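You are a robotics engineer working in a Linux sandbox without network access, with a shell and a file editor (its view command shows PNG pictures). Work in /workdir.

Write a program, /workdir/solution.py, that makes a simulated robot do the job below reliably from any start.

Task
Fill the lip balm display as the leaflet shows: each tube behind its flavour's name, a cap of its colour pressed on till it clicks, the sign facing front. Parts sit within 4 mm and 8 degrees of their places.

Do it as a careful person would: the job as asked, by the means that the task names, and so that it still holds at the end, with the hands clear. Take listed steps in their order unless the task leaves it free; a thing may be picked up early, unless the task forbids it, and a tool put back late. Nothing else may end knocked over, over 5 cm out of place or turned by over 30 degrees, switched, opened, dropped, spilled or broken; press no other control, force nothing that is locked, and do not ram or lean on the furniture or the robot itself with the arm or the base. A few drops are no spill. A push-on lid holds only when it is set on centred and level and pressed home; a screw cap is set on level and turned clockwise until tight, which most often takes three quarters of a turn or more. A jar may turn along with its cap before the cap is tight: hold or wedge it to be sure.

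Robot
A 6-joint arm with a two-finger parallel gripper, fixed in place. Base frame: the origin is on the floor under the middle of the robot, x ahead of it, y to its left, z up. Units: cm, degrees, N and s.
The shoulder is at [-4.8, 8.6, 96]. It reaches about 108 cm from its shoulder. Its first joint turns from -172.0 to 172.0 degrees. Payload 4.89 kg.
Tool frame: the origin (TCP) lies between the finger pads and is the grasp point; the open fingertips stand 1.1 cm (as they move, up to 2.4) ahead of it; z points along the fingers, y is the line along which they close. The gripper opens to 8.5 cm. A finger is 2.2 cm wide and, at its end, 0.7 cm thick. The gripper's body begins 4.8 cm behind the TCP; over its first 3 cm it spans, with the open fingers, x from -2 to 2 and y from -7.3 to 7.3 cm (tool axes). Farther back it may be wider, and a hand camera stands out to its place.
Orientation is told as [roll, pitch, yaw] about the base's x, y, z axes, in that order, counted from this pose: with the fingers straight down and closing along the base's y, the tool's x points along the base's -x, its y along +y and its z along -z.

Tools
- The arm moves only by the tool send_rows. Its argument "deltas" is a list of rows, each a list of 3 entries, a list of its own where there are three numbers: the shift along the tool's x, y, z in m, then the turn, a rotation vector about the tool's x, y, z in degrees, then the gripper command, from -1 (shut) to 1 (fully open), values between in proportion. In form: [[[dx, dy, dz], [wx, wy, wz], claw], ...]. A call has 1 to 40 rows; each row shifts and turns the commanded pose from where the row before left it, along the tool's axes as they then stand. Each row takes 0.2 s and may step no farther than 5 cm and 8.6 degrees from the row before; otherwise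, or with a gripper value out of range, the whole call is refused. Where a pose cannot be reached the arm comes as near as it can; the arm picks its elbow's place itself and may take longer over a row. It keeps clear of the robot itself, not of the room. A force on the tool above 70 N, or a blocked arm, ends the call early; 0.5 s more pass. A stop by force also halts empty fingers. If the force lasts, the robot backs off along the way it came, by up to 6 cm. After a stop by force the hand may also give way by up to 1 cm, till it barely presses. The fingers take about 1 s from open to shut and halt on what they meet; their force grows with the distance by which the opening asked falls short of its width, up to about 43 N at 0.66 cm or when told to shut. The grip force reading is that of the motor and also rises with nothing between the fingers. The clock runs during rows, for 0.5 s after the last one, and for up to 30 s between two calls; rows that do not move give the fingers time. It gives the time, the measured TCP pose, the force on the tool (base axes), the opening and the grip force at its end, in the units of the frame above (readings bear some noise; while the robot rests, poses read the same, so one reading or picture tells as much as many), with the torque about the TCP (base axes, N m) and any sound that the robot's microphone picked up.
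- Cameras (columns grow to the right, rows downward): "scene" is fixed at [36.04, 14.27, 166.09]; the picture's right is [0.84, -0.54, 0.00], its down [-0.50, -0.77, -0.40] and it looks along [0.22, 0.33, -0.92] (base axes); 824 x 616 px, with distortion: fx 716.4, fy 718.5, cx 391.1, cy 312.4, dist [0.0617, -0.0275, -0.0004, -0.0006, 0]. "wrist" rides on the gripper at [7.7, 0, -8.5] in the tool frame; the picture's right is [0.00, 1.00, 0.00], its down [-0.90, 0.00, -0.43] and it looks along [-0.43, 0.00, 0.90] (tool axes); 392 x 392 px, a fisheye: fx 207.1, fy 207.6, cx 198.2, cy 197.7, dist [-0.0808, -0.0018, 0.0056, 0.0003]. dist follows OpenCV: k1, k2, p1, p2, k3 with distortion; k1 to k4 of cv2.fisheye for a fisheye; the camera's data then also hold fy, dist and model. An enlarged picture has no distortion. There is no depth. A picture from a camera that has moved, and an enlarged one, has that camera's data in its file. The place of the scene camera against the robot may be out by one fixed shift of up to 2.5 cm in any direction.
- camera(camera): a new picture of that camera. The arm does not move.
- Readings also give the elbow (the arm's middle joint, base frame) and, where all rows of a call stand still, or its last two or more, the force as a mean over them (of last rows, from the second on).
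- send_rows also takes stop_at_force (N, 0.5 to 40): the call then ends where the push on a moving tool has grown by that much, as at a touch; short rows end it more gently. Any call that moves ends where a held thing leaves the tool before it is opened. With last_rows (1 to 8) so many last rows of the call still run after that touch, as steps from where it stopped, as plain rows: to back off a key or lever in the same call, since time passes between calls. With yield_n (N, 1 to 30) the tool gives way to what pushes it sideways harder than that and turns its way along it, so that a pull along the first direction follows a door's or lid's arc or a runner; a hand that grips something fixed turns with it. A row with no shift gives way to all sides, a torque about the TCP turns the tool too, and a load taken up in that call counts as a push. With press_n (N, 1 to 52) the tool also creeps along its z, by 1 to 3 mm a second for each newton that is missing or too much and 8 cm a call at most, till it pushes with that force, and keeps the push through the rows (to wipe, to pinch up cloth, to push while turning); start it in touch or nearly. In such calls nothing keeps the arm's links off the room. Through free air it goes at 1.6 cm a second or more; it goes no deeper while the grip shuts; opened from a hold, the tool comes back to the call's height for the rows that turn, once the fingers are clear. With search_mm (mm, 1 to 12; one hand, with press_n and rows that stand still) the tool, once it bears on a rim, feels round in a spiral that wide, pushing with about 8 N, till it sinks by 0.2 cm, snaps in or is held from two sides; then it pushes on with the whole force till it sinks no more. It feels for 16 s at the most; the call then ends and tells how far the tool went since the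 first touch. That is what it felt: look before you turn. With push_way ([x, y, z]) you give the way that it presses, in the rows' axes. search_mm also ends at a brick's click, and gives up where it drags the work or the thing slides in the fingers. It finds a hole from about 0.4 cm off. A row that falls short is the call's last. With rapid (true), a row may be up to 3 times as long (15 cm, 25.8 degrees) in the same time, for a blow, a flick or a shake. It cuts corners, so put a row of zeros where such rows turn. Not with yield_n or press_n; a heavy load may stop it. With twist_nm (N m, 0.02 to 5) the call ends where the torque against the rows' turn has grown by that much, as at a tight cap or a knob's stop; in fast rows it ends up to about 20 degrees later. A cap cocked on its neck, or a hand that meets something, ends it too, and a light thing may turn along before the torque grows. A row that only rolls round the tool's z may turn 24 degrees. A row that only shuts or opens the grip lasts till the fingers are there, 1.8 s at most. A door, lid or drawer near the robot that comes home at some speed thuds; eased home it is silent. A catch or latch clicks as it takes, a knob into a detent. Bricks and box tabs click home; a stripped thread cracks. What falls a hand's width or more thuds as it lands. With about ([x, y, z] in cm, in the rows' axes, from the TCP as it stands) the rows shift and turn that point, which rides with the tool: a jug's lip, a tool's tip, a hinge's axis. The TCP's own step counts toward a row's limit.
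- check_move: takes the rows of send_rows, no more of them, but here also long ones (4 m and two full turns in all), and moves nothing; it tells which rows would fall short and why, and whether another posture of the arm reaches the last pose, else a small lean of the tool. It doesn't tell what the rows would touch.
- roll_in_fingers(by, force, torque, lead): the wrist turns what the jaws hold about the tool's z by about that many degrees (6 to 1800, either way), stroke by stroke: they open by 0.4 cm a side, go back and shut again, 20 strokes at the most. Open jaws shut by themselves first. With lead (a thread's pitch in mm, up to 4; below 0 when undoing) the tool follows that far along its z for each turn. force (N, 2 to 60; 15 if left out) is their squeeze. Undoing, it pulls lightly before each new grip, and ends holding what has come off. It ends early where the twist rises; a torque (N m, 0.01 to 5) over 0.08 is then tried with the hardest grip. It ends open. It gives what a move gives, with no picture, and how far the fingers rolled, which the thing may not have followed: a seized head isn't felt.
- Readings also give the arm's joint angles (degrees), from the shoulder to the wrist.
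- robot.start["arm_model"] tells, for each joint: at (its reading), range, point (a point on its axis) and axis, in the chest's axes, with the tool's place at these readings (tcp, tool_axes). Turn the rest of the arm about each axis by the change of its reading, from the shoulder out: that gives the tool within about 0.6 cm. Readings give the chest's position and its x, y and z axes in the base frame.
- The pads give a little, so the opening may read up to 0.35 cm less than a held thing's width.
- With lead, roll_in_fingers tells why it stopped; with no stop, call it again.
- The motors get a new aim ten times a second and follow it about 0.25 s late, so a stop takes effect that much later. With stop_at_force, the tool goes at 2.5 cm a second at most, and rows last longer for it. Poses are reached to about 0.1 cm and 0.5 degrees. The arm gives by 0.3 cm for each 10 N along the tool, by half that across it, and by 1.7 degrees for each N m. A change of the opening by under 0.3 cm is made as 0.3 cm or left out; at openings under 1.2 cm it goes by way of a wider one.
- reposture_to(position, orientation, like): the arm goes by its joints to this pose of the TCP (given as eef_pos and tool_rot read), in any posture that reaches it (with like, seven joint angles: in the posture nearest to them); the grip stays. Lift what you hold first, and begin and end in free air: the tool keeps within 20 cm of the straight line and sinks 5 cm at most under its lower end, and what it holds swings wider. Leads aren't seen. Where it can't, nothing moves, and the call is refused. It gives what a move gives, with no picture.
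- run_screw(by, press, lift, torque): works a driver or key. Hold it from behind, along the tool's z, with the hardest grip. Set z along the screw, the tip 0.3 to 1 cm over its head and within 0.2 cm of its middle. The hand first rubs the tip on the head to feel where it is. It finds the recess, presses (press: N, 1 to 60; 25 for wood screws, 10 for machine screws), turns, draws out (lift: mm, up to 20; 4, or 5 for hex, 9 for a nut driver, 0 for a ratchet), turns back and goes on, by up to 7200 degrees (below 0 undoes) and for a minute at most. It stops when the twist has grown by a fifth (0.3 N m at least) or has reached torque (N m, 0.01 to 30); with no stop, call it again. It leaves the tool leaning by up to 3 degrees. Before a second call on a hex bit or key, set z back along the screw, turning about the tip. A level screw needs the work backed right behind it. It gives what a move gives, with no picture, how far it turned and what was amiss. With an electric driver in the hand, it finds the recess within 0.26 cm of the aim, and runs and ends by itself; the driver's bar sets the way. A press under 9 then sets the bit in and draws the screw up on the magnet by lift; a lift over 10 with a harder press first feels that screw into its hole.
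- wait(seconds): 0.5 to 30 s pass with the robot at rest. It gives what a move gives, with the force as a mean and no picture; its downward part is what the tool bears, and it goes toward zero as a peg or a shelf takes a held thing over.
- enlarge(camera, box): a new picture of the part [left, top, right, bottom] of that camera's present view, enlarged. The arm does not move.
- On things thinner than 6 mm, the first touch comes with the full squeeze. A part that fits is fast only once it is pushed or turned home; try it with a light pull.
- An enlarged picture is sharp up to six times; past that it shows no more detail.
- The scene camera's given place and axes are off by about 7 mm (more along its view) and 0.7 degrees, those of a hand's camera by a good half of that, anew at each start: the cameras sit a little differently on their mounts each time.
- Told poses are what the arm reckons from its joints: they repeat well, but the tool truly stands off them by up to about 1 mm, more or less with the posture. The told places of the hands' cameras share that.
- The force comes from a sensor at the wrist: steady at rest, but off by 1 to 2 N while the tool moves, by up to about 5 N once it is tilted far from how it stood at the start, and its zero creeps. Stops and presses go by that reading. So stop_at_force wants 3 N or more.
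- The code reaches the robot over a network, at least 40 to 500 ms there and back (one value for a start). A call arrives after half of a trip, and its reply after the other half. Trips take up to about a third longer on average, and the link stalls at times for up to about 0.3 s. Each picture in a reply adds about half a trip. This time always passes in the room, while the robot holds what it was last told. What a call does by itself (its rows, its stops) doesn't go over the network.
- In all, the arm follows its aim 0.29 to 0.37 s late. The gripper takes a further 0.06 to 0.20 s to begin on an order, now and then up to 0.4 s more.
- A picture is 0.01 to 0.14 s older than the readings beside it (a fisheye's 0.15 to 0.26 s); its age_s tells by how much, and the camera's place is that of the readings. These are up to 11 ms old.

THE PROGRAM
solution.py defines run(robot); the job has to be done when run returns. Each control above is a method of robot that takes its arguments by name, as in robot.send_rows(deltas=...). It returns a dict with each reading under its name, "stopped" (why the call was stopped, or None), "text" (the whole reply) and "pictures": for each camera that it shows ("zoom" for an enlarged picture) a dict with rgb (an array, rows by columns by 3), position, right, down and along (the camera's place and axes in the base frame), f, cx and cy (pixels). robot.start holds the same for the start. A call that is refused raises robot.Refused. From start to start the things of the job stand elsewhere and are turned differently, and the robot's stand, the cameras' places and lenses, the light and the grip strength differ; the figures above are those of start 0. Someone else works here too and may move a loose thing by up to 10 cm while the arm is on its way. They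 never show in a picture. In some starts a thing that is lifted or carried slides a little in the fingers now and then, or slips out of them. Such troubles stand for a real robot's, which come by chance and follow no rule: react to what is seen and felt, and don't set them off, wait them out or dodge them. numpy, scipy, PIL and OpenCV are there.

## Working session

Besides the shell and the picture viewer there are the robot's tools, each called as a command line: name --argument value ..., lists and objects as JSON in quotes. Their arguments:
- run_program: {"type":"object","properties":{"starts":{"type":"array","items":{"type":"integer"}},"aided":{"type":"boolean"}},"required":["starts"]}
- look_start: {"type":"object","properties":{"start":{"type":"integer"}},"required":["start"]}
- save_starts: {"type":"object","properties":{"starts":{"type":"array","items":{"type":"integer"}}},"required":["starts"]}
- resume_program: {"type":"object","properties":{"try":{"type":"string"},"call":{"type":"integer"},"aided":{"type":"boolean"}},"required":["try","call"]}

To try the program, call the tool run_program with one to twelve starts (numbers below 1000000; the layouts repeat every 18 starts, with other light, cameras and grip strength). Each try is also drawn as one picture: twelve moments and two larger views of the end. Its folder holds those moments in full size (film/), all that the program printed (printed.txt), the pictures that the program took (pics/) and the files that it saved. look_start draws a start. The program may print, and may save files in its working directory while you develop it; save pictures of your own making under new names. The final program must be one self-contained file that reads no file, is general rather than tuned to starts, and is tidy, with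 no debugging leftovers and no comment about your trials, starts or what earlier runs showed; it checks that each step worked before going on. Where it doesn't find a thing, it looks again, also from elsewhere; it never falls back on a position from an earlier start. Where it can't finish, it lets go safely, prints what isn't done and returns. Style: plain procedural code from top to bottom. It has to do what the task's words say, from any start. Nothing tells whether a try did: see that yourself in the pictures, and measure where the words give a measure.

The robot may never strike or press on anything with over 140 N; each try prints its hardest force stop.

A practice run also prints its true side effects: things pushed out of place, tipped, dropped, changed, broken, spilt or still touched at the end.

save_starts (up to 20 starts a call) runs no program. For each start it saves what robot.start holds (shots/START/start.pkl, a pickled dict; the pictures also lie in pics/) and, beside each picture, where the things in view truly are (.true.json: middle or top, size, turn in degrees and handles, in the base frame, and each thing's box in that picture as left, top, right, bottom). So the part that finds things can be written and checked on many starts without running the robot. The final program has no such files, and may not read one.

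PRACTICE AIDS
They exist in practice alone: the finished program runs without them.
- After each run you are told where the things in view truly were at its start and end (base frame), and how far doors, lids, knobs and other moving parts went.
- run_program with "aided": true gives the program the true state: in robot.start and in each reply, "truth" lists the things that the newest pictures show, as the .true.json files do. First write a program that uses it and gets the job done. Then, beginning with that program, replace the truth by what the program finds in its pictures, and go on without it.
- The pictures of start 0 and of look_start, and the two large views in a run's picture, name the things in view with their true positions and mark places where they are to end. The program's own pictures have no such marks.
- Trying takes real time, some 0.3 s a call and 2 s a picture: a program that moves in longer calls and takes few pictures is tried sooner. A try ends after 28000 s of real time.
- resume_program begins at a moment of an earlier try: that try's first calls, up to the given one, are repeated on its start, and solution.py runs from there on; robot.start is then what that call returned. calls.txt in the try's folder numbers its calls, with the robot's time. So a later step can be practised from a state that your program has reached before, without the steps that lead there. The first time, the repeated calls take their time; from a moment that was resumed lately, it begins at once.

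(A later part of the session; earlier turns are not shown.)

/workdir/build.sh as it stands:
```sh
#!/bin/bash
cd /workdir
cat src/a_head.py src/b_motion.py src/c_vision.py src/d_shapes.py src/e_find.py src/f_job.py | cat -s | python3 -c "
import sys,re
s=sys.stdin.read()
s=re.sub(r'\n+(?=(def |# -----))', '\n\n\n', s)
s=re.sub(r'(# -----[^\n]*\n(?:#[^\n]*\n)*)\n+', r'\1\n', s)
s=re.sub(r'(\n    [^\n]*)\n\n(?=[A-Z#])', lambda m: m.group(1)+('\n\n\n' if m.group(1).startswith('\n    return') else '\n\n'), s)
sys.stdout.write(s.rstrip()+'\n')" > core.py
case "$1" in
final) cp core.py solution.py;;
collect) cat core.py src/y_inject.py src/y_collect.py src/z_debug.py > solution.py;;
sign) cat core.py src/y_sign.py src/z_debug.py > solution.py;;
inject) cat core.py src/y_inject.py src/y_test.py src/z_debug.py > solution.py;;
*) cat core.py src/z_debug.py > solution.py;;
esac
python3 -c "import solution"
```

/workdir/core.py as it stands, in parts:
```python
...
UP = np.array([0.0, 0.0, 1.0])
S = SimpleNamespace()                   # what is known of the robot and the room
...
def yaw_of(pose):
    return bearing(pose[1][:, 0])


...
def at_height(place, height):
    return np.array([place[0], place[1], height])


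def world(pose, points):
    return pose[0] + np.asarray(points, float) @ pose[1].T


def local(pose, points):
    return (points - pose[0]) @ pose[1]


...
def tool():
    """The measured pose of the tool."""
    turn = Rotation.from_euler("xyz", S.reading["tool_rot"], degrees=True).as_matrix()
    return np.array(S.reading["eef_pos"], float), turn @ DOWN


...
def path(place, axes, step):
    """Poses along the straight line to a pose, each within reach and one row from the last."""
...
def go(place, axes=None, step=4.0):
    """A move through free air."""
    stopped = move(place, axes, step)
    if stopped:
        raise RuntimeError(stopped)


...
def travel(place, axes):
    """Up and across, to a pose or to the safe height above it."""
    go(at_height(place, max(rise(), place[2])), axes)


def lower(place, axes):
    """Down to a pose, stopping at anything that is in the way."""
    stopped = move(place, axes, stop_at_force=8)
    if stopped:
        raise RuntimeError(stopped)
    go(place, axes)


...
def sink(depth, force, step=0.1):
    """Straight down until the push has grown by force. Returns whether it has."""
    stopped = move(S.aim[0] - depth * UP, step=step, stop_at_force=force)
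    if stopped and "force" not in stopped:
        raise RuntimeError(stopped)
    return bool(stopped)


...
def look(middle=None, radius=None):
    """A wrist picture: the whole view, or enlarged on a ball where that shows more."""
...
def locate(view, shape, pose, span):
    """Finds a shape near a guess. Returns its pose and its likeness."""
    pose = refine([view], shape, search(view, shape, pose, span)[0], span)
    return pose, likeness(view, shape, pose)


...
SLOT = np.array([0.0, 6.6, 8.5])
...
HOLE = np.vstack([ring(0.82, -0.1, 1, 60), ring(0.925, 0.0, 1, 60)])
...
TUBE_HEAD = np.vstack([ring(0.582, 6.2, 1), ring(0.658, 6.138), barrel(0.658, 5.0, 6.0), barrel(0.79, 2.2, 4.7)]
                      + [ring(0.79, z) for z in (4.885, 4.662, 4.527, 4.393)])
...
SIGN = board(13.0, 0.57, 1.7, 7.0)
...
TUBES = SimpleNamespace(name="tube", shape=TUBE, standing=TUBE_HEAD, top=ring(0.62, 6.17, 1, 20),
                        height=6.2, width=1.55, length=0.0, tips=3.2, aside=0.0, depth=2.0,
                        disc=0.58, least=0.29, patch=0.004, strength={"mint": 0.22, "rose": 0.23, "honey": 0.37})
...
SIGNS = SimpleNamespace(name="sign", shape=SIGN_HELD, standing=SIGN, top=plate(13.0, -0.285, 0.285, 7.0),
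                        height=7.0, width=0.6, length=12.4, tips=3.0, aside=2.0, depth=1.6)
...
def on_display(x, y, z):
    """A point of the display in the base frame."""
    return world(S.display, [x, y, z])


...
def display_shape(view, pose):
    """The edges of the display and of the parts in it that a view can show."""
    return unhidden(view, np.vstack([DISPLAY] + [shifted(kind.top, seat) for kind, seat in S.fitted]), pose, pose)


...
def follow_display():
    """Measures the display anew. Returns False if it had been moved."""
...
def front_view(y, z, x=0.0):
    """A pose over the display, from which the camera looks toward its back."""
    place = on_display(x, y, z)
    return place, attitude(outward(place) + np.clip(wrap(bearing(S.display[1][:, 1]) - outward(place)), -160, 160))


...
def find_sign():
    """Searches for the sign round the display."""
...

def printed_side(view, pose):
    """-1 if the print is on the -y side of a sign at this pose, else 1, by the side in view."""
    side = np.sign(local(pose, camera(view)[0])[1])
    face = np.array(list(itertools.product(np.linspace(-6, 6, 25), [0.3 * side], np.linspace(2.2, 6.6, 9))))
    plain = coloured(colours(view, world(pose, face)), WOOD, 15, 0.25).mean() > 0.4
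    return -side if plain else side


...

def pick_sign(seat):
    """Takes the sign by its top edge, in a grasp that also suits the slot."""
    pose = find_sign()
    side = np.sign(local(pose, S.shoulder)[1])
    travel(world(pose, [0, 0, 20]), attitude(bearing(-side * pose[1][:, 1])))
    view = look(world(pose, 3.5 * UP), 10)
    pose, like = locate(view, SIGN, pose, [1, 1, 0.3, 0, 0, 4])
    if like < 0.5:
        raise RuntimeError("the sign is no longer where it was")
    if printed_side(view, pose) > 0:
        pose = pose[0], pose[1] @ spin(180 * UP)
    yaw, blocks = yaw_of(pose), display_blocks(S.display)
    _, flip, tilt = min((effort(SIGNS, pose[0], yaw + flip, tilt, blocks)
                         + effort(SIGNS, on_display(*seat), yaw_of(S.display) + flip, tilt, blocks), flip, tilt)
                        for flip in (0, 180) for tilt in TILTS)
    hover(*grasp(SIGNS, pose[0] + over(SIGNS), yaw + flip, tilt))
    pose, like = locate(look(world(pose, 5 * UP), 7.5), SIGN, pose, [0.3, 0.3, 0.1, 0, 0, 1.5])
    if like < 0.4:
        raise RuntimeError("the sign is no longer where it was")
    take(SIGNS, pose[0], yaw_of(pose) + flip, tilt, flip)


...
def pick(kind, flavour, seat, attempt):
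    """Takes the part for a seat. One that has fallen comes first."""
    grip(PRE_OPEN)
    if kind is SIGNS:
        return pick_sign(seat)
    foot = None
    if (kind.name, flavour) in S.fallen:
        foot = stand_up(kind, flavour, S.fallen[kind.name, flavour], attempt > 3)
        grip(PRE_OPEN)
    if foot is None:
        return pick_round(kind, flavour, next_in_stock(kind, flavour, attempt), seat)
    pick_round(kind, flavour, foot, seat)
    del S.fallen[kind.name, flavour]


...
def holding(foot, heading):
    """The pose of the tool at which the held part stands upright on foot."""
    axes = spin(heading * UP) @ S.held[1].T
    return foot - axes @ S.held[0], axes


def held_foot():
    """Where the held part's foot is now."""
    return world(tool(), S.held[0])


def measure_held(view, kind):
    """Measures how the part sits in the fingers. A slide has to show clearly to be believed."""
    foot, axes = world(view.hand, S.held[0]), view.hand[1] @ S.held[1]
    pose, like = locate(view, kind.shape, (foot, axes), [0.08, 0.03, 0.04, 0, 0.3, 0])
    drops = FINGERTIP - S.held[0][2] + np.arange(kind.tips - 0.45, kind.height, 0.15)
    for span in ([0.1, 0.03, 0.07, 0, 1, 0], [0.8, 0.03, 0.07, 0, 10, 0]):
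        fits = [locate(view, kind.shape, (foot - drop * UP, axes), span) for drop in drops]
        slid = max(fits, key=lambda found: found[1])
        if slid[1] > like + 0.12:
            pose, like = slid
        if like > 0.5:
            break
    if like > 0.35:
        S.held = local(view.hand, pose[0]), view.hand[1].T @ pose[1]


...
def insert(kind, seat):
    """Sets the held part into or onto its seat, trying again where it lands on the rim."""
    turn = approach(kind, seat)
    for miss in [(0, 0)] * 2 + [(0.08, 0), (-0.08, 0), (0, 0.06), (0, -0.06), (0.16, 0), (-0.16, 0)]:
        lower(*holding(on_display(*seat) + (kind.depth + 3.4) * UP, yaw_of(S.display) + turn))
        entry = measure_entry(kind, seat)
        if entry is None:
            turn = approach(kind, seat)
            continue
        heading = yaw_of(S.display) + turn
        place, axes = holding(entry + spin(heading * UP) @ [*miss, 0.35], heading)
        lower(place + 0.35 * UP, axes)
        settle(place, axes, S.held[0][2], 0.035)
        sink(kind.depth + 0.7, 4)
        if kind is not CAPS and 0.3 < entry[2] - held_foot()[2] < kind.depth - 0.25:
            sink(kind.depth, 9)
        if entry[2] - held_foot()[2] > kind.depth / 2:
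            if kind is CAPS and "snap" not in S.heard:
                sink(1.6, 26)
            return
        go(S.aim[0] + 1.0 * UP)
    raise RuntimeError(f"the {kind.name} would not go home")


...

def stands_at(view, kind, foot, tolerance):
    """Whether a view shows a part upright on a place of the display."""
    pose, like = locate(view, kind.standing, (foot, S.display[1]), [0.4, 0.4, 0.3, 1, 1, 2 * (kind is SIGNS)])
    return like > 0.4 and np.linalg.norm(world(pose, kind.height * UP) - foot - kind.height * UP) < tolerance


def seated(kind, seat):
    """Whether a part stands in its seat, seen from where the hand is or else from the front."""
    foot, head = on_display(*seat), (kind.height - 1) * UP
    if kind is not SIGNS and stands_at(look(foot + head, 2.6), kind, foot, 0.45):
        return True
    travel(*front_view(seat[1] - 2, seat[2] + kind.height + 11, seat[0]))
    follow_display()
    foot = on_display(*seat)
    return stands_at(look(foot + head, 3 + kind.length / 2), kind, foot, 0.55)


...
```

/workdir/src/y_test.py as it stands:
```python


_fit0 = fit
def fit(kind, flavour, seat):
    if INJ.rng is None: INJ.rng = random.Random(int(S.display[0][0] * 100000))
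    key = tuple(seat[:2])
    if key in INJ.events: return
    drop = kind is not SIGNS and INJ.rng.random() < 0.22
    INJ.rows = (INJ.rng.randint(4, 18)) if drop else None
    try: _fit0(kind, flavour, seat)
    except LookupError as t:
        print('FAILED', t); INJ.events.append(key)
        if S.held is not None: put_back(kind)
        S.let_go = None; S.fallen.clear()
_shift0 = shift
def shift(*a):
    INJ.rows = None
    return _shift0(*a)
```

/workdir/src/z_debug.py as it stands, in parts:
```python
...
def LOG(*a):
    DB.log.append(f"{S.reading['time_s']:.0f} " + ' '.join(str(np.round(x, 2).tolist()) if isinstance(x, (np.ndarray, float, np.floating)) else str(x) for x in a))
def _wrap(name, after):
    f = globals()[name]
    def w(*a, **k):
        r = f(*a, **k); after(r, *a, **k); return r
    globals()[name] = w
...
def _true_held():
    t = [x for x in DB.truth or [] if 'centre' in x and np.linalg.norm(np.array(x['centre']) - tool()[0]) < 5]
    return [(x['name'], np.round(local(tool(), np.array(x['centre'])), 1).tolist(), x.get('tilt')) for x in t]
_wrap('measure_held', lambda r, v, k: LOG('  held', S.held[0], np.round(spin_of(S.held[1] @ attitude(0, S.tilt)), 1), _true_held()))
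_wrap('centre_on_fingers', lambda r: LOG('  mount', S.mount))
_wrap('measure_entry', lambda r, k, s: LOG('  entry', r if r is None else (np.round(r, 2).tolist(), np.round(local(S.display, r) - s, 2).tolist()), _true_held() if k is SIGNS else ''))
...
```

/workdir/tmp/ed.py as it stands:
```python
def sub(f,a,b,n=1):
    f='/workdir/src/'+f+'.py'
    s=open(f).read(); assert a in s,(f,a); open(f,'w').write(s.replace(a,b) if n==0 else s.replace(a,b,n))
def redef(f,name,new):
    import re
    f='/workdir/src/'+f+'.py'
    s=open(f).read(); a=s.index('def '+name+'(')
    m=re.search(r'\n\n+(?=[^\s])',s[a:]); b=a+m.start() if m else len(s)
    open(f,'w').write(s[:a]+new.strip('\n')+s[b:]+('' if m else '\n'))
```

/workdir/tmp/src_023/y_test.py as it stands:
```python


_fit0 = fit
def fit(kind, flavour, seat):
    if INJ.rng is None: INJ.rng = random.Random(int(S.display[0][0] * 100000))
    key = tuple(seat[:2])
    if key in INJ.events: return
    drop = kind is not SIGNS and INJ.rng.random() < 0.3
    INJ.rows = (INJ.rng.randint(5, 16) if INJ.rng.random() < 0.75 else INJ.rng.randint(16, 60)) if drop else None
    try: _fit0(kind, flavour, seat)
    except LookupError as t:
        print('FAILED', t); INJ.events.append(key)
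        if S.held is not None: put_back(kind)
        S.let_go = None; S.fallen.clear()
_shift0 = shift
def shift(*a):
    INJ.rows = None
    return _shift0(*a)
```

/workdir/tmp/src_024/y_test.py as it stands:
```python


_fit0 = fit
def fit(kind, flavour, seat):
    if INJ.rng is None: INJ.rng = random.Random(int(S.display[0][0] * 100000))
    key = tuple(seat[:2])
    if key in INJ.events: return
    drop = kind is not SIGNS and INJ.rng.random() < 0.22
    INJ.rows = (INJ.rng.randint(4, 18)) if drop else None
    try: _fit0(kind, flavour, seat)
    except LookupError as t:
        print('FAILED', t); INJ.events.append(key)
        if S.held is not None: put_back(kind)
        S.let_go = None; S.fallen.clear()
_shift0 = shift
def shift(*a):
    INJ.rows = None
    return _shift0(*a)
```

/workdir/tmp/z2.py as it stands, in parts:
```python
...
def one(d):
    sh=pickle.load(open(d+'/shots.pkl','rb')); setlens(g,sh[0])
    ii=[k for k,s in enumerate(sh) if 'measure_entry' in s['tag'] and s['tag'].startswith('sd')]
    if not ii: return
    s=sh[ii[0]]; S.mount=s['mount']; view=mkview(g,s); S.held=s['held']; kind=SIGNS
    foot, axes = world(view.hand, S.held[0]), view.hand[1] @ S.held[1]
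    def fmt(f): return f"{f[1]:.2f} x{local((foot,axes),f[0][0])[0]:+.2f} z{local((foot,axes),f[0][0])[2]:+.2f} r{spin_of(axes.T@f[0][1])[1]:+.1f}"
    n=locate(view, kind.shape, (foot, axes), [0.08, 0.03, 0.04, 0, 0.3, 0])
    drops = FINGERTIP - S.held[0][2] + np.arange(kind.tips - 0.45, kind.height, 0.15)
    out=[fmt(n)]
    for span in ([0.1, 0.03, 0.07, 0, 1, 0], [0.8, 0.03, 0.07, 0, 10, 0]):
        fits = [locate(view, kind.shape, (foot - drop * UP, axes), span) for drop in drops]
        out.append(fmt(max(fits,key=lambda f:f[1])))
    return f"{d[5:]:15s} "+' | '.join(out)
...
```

```bash
cd /workdir && python3 - <<'EOF'
import sys; sys.path.insert(0,'tmp')
from ed import *
sub('f_job','''def printed_side(view, pose):''','''def view_of_seat(kind, seat):
    """A picture of a seat from the front, with the display measured anew."""
    travel(*front_view(seat[1] - 2, seat[2] + kind.height + 11, seat[0]))
    follow_display()
    return look(on_display(*seat) + (kind.height - 1) * UP, 3 + kind.length / 2)


def sign_in_slot(seat):
    """The pose of a sign that stands in the slot with one end or with both, or None."""
    view = view_of_seat(SIGNS, seat)
    pose, like = locate(view, SIGN, (on_display(*seat) + 0.4 * UP, S.display[1]), [1.2, 0.1, 0.6, 1.5, 8, 0.5])
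    return pose if like > 0.5 else None


def printed_side(view, pose):''')
sub('f_job','''def pick_sign(seat):
    """Takes the sign by its top edge, in a grasp that also suits the slot."""
    pose = find_sign()
''','''def pick_sign(pose, seat):
    """Takes the sign by its top edge, in a grasp that also suits the slot."""
''')
sub('f_job','''    if kind is SIGNS:
        return pick_sign(seat)
    foot = None
    if (kind.name, flavour) in S.fallen:
''','''    foot, fallen = None, (kind.name, flavour) in S.fallen
    if kind is SIGNS:
        return pick_sign(fallen and sign_in_slot(seat) or find_sign(), seat)
    if fallen:
''')
sub('f_job','''def measure_held(view, kind):
    """Measures how the part sits in the fingers. A slide has to show clearly to be believed."""
''','''def square_up(heading):
    """Presses the held sign on the ledge before the slot, which levels it and shows how far it stands out."""
    ledge = on_display(*SLOT - [0, 0.93, 0])
    lower(*holding(ledge + 4.2 * UP, heading))
    if not sink(5.5, 12, 0.15):
        raise RuntimeError("the sign met no ledge")
    S.held = local(tool(), at_height(held_foot(), ledge[2])), S.held[1]
    go(S.aim[0] + 2.5 * UP, step=0.8)


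def measure_held(view, kind):
    """Measures how a tube or cap sits in the fingers. A slide has to show clearly to be believed."""
''')
redef('f_job','measure_entry','''
def measure_sign(seat):
    """From above the slot, measures the display, and the held sign along its length. Returns the slot's mouth."""
    view = look(on_display(*seat) + (SIGNS.depth + 4) * UP, 8)
    pose, like = locate(view, SIGNS.shape, (held_foot(), view.hand[1] @ S.held[1]), [0.45, 0.03, 0.02, 0, 0, 0])
    if like > 0.3:
        S.held = local(view.hand, pose[0]), S.held[1]
    pose, like = locate(view, display_shape(view, S.display), S.display, [0.3, 0.3, 0.05, 0, 0, 0.5])
    if like < 0.35:
        return None
    S.display = pose
    return on_display(*seat) + SIGNS.depth * UP


def measure_entry(kind, seat):
    """From above a seat, measures the held tube or cap. Returns the mouth that it has to meet, or None."""
    entry = on_display(*seat) + kind.depth * UP
    if kind is TUBES:
        view = look(entry + 4.6 * UP, 4.2)
        (entry, _), like = locate(view, HOLE, (entry, S.display[1]), [0.3, 0.3, 0.02, 0, 0, 0])
    else:
        view = look(entry + 1.5 * UP, 3.4)
        pose, like = locate(view, TUBE_HEAD, (entry - TUBES.height * UP, S.display[1]), [0.4, 0.4, 0.04, 1, 1, 0])
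        entry = world(pose, TUBES.height * UP)
    measure_held(view, kind)
    return entry if like > 0.35 else None
''')
sub('f_job','''        lower(*holding(on_display(*seat) + (kind.depth + 3.4) * UP, yaw_of(S.display) + turn))
        entry = measure_entry(kind, seat)
''','''        if kind is SIGNS:
            square_up(yaw_of(S.display))
        lower(*holding(on_display(*seat) + (kind.depth + 3.4) * UP, yaw_of(S.display) + turn))
        entry = measure_sign(seat) if kind is SIGNS else measure_entry(kind, seat)
''')
redef('f_job','stands_at','''
def stands_at(view, kind, foot, tolerance):
    """Whether a view shows a tube or cap upright on a place of the display."""
    pose, like = locate(view, kind.standing, (foot, S.display[1]), [0.4, 0.4, 0.3, 1, 1, 0])
    return like > 0.4 and np.linalg.norm(world(pose, kind.height * UP) - foot - kind.height * UP) < tolerance
''')
redef('f_job','seated','''
def seated(kind, seat):
    """Whether a part stands in its seat, seen from where the hand is or else from the front."""
    if kind is SIGNS:
        pose = sign_in_slot(seat)
        return pose is not None and world(pose, SIGNS.top[:, :3])[:, 2].max() < on_display(*seat)[2] + kind.height + 0.4
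    foot = on_display(*seat)
    return (stands_at(look(foot + (kind.height - 1) * UP, 2.6), kind, foot, 0.45)
            or stands_at(view_of_seat(kind, seat), kind, on_display(*seat), 0.55))
''')
sub('z_debug',"_wrap('centre_on_fingers'","_wrap('measure_sign', lambda r, s: LOG('  held sign', S.held[0], _true_held()))\n_wrap('square_up', lambda r, h: LOG('  squared', S.held[0]))\n_wrap('centre_on_fingers'")
EOF
cat > src/y_sign.py <<'EOF'


# ======== practice only: the first step alone, with faults on purpose
import random
_steps0 = leaflet_steps
def leaflet_steps(flavours):
    return _steps0(flavours)[:1]
MODE = SimpleNamespace(n=0, rng=None)
_ms0 = measure_sign
def measure_sign(seat):
    r = _ms0(seat)
    if MODE.rng is None: MODE.rng = random.Random(int(S.display[0][0] * 100000))
    MODE.n += 1
    if MODE.n <= 2:
        dx = MODE.rng.choice([0.3, 0.6]) * (1 if MODE.n == 1 else -1)
        LOG('  FAULT', dx)
        S.held = S.held[0] + S.held[1] @ [dx, 0, 0], S.held[1]
    return r
EOF
./build.sh sign
```

```text
(no output)
```

run_program --starts '[9003,9008,410,9004]' --aided true

```text
start 9003: the program ran to its end; ended at 170 s after 80 calls; force stops 0; side effects: none; picture: runs/027_start9003/film.png
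truly, at the start (base frame, cm): lip balm display middle [62.2, 34.7, 78.2], turned 174.0 degrees; mint lip balm middle [43.2, 48.2, 77.6], turned -89.0 degrees; mint lip balm middle [38.7, 43.5, 77.6], turned -39.0 degrees; mint lip balm middle [47.7, 52.9, 77.6], turned 11.0 degrees; rose lip balm middle [38.5, 52.7, 77.6], turned -89.0 degrees; rose lip balm middle [43.3, 43.6, 77.6], turned -39.0 degrees; rose lip balm middle [47.8, 48.3, 77.6], turned 11.0 degrees; honey lip balm middle [38.6, 48.1, 77.6], turned -89.0 degrees; honey lip balm middle [43.1, 52.8, 77.6], turned -39.0 degrees; honey lip balm middle [47.9, 43.7, 77.6], turned 11.0 degrees; display sign middle [64.8, 13.5, 78.0], turned -113.0 degrees; green cap middle [39.2, 12.2, 75.3], turned -103.0 degrees; green cap middle [45.0, 19.3, 75.3], turned -103.0 degrees; green cap middle [48.1, 14.4, 75.3], turned -103.0 degrees; pink cap middle [40.1, 16.2, 75.3], turned -103.0 degrees; pink cap middle [49.1, 18.4, 75.3], turned -103.0 degrees
truly, at the end (base frame, cm): lip balm display middle [62.2, 34.7, 78.2], turned 174.0 degrees; mint lip balm middle [43.2, 48.2, 77.6], turned -89.0 degrees; mint lip balm middle [38.7, 43.5, 77.6], turned -39.0 degrees; mint lip balm middle [47.7, 52.9, 77.6], turned 11.0 degrees; rose lip balm middle [38.5, 52.7, 77.6], turned -89.0 degrees; rose lip balm middle [43.3, 43.6, 77.6], turned -39.0 degrees; rose lip balm middle [47.8, 48.3, 77.6], turned 11.0 degrees; honey lip balm middle [38.6, 48.1, 77.6], turned -89.0 degrees; honey lip balm middle [43.1, 52.8, 77.6], turned -39.0 degrees; honey lip balm middle [47.9, 43.7, 77.6], turned 11.0 degrees; display sign middle [61.5, 28.1, 84.4], turned 175.0 degrees; green cap middle [39.2, 12.2, 75.3], turned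 -103.0 degrees; green cap middle [45.0, 19.3, 75.3], turned -103.0 degrees; green cap middle [48.1, 14.4, 75.3], turned -103.0 degrees; pink cap middle [40.1, 16.2, 75.3], turned -103.0 degrees; pink cap middle [49.1, 18.4, 75.3], turned -103.0 degrees
real 75 cpu 8

start 9008: the program ran to its end; ended at 2234 s after 1211 calls; force stops 0; side effects: none; picture: runs/027_start9008/film.png
truly, at the start (base frame, cm): lip balm display middle [72.0, 39.3, 78.2], turned -102.0 degrees; mint lip balm middle [64.7, 59.3, 77.6], turned -78.0 degrees; mint lip balm middle [61.2, 53.8, 77.6], turned -28.0 degrees; mint lip balm middle [68.2, 64.8, 77.6], turned 22.0 degrees; rose lip balm middle [59.2, 62.8, 77.6], turned -78.0 degrees; rose lip balm middle [65.7, 54.8, 77.6], turned -28.0 degrees; rose lip balm middle [69.2, 60.3, 77.6], turned 22.0 degrees; honey lip balm middle [60.2, 58.3, 77.6], turned -78.0 degrees; honey lip balm middle [63.7, 63.8, 77.6], turned -28.0 degrees; honey lip balm middle [70.2, 55.8, 77.6], turned 22.0 degrees; display sign middle [84.9, 16.9, 78.0], turned -118.0 degrees; green cap middle [64.5, 14.5, 75.3], turned -80.0 degrees; green cap middle [67.1, 23.4, 75.3], turned -80.0 degrees; green cap middle [71.9, 20.0, 75.3], turned -80.0 degrees; pink cap middle [63.7, 18.6, 75.3], turned -80.0 degrees; pink cap middle [71.1, 24.1, 75.3], turned -80.0 degrees
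truly, at the end (base frame, cm): lip balm display middle [72.0, 39.3, 78.2], turned -102.0 degrees; mint lip balm middle [64.7, 59.3, 77.6], turned -78.0 degrees; mint lip balm middle [61.2, 53.8, 77.6], turned -28.0 degrees; mint lip balm middle [68.2, 64.8, 77.6], turned 22.0 degrees; rose lip balm middle [59.2, 62.8, 77.6], turned -78.0 degrees; rose lip balm middle [65.7, 54.8, 77.6], turned -28.0 degrees; rose lip balm middle [69.2, 60.3, 77.6], turned 22.0 degrees; honey lip balm middle [60.2, 58.3, 77.6], turned -78.0 degrees; honey lip balm middle [63.7, 63.8, 77.6], turned -28.0 degrees; honey lip balm middle [70.2, 55.8, 77.6], turned 22.0 degrees; display sign middle [85.6, 18.0, 78.7], turned -118.0 degrees; green cap middle [64.5, 14.5, 75.3], turned -80.0 degrees; green cap middle [67.1, 23.4, 75.3], turned -80.0 degrees; green cap middle [71.9, 20.0, 75.3], turned -80.0 degrees; pink cap middle [63.7, 18.6, 75.3], turned -80.0 degrees; pink cap middle [71.1, 24.1, 75.3], turned -80.0 degrees
Trying again: the sign would not go home.
Trying again: the sign would not go home.
Trying again: the sign would not go home.
Trying again: the sign would not go home.
Trying again: the sign would not go home.
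Trying again: the sign would not go home.
Trying again: the sign would not go home.
Trying again: the sign would not go home.
Trying again: the sign would not go home.
Trying again: the sign would not go home.
Stopped: the display sign could not be seated. Not done: display sign at [0.  6.6]
real 1078 cpu 17

start 410: the program ran to its end; ended at 178 s after 87 calls; force stops 0; side effects: none; picture: runs/027_start410/film.png
truly, at the start (base frame, cm): lip balm display middle [76.9, 34.7, 78.2], turned 78.0 degrees; mint lip balm middle [59.9, 54.9, 77.6], turned -111.0 degrees; mint lip balm middle [54.0, 52.2, 77.6], turned -61.0 degrees; mint lip balm middle [65.8, 57.6, 77.6], turned -11.0 degrees; rose lip balm middle [57.2, 60.8, 77.6], turned -111.0 degrees; rose lip balm middle [58.3, 50.6, 77.6], turned -61.0 degrees; rose lip balm middle [64.2, 53.3, 77.6], turned -11.0 degrees; honey lip balm middle [55.6, 56.5, 77.6], turned -111.0 degrees; honey lip balm middle [61.5, 59.2, 77.6], turned -61.0 degrees; honey lip balm middle [62.6, 49.0, 77.6], turned -11.0 degrees; display sign middle [80.1, 15.4, 78.0], turned -109.0 degrees; green cap middle [55.2, 9.9, 75.3], turned -85.0 degrees; green cap middle [58.6, 18.4, 75.3], turned -85.0 degrees; green cap middle [63.1, 14.7, 75.3], turned -85.0 degrees; pink cap middle [54.8, 14.0, 75.3], turned -85.0 degrees; pink cap middle [62.7, 18.8, 75.3], turned -85.0 degrees
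truly, at the end (base frame, cm): lip balm display middle [76.9, 34.7, 78.2], turned 78.0 degrees; mint lip balm middle [59.9, 54.9, 77.6], turned -111.0 degrees; mint lip balm middle [54.0, 52.2, 77.6], turned -61.0 degrees; mint lip balm middle [65.8, 57.6, 77.6], turned -11.0 degrees; rose lip balm middle [57.2, 60.8, 77.6], turned -111.0 degrees; rose lip balm middle [58.3, 50.6, 77.6], turned -61.0 degrees; rose lip balm middle [64.2, 53.3, 77.6], turned -11.0 degrees; honey lip balm middle [55.6, 56.5, 77.6], turned -111.0 degrees; honey lip balm middle [61.5, 59.2, 77.6], turned -61.0 degrees; honey lip balm middle [62.6, 49.0, 77.6], turned -11.0 degrees; display sign middle [70.4, 36.1, 84.4], turned 78.0 degrees; green cap middle [55.2, 9.9, 75.3], turned -85.0 degrees; green cap middle [58.6, 18.4, 75.3], turned -85.0 degrees; green cap middle [63.1, 14.7, 75.3], turned -85.0 degrees; pink cap middle [54.8, 14.0, 75.3], turned -85.0 degrees; pink cap middle [62.7, 18.8, 75.3], turned -85.0 degrees
real 80 cpu 8

start 9004: the program ran to its end; ended at 137 s after 68 calls; force stops 0; side effects: none; picture: runs/027_start9004/film.png
truly, at the start (base frame, cm): lip balm display middle [76.1, 49.5, 78.2], turned -83.0 degrees; mint lip balm middle [67.3, 67.5, 77.6], turned -92.0 degrees; mint lip balm middle [62.6, 63.1, 77.6], turned -42.0 degrees; mint lip balm middle [72.1, 72.0, 77.6], turned 8.0 degrees; rose lip balm middle [62.9, 72.3, 77.6], turned -92.0 degrees; rose lip balm middle [67.2, 62.9, 77.6], turned -42.0 degrees; rose lip balm middle [71.9, 67.4, 77.6], turned 8.0 degrees; honey lip balm middle [62.7, 67.7, 77.6], turned -92.0 degrees; honey lip balm middle [67.5, 72.1, 77.6], turned -42.0 degrees; honey lip balm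 middle [71.8, 62.8, 77.6], turned 8.0 degrees; display sign middle [77.9, 30.4, 78.0], turned -106.0 degrees; green cap middle [54.6, 24.9, 75.3], turned -82.0 degrees; green cap middle [57.6, 33.7, 75.3], turned -82.0 degrees; green cap middle [62.2, 30.1, 75.3], turned -82.0 degrees; pink cap middle [54.0, 29.0, 75.3], turned -82.0 degrees; pink cap middle [61.7, 34.2, 75.3], turned -82.0 degrees
truly, at the end (base frame, cm): lip balm display middle [76.1, 49.5, 78.2], turned -83.0 degrees; mint lip balm middle [67.3, 67.5, 77.6], turned -92.0 degrees; mint lip balm middle [62.6, 63.1, 77.6], turned -42.0 degrees; mint lip balm middle [72.1, 72.0, 77.6], turned 8.0 degrees; rose lip balm middle [62.9, 72.3, 77.6], turned -92.0 degrees; rose lip balm middle [67.2, 62.9, 77.6], turned -42.0 degrees; rose lip balm middle [71.9, 67.4, 77.6], turned 8.0 degrees; honey lip balm middle [62.7, 67.7, 77.6], turned -92.0 degrees; honey lip balm middle [67.5, 72.1, 77.6], turned -42.0 degrees; honey lip balm middle [71.8, 62.8, 77.6], turned 8.0 degrees; display sign middle [82.6, 50.1, 84.4], turned -83.0 degrees; green cap middle [54.6, 24.9, 75.3], turned -82.0 degrees; green cap middle [57.6, 33.7, 75.3], turned -82.0 degrees; green cap middle [62.2, 30.1, 75.3], turned -82.0 degrees; pink cap middle [54.0, 29.0, 75.3], turned -82.0 degrees; pink cap middle [61.7, 34.2, 75.3], turned -82.0 degrees
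real 65 cpu 8
```

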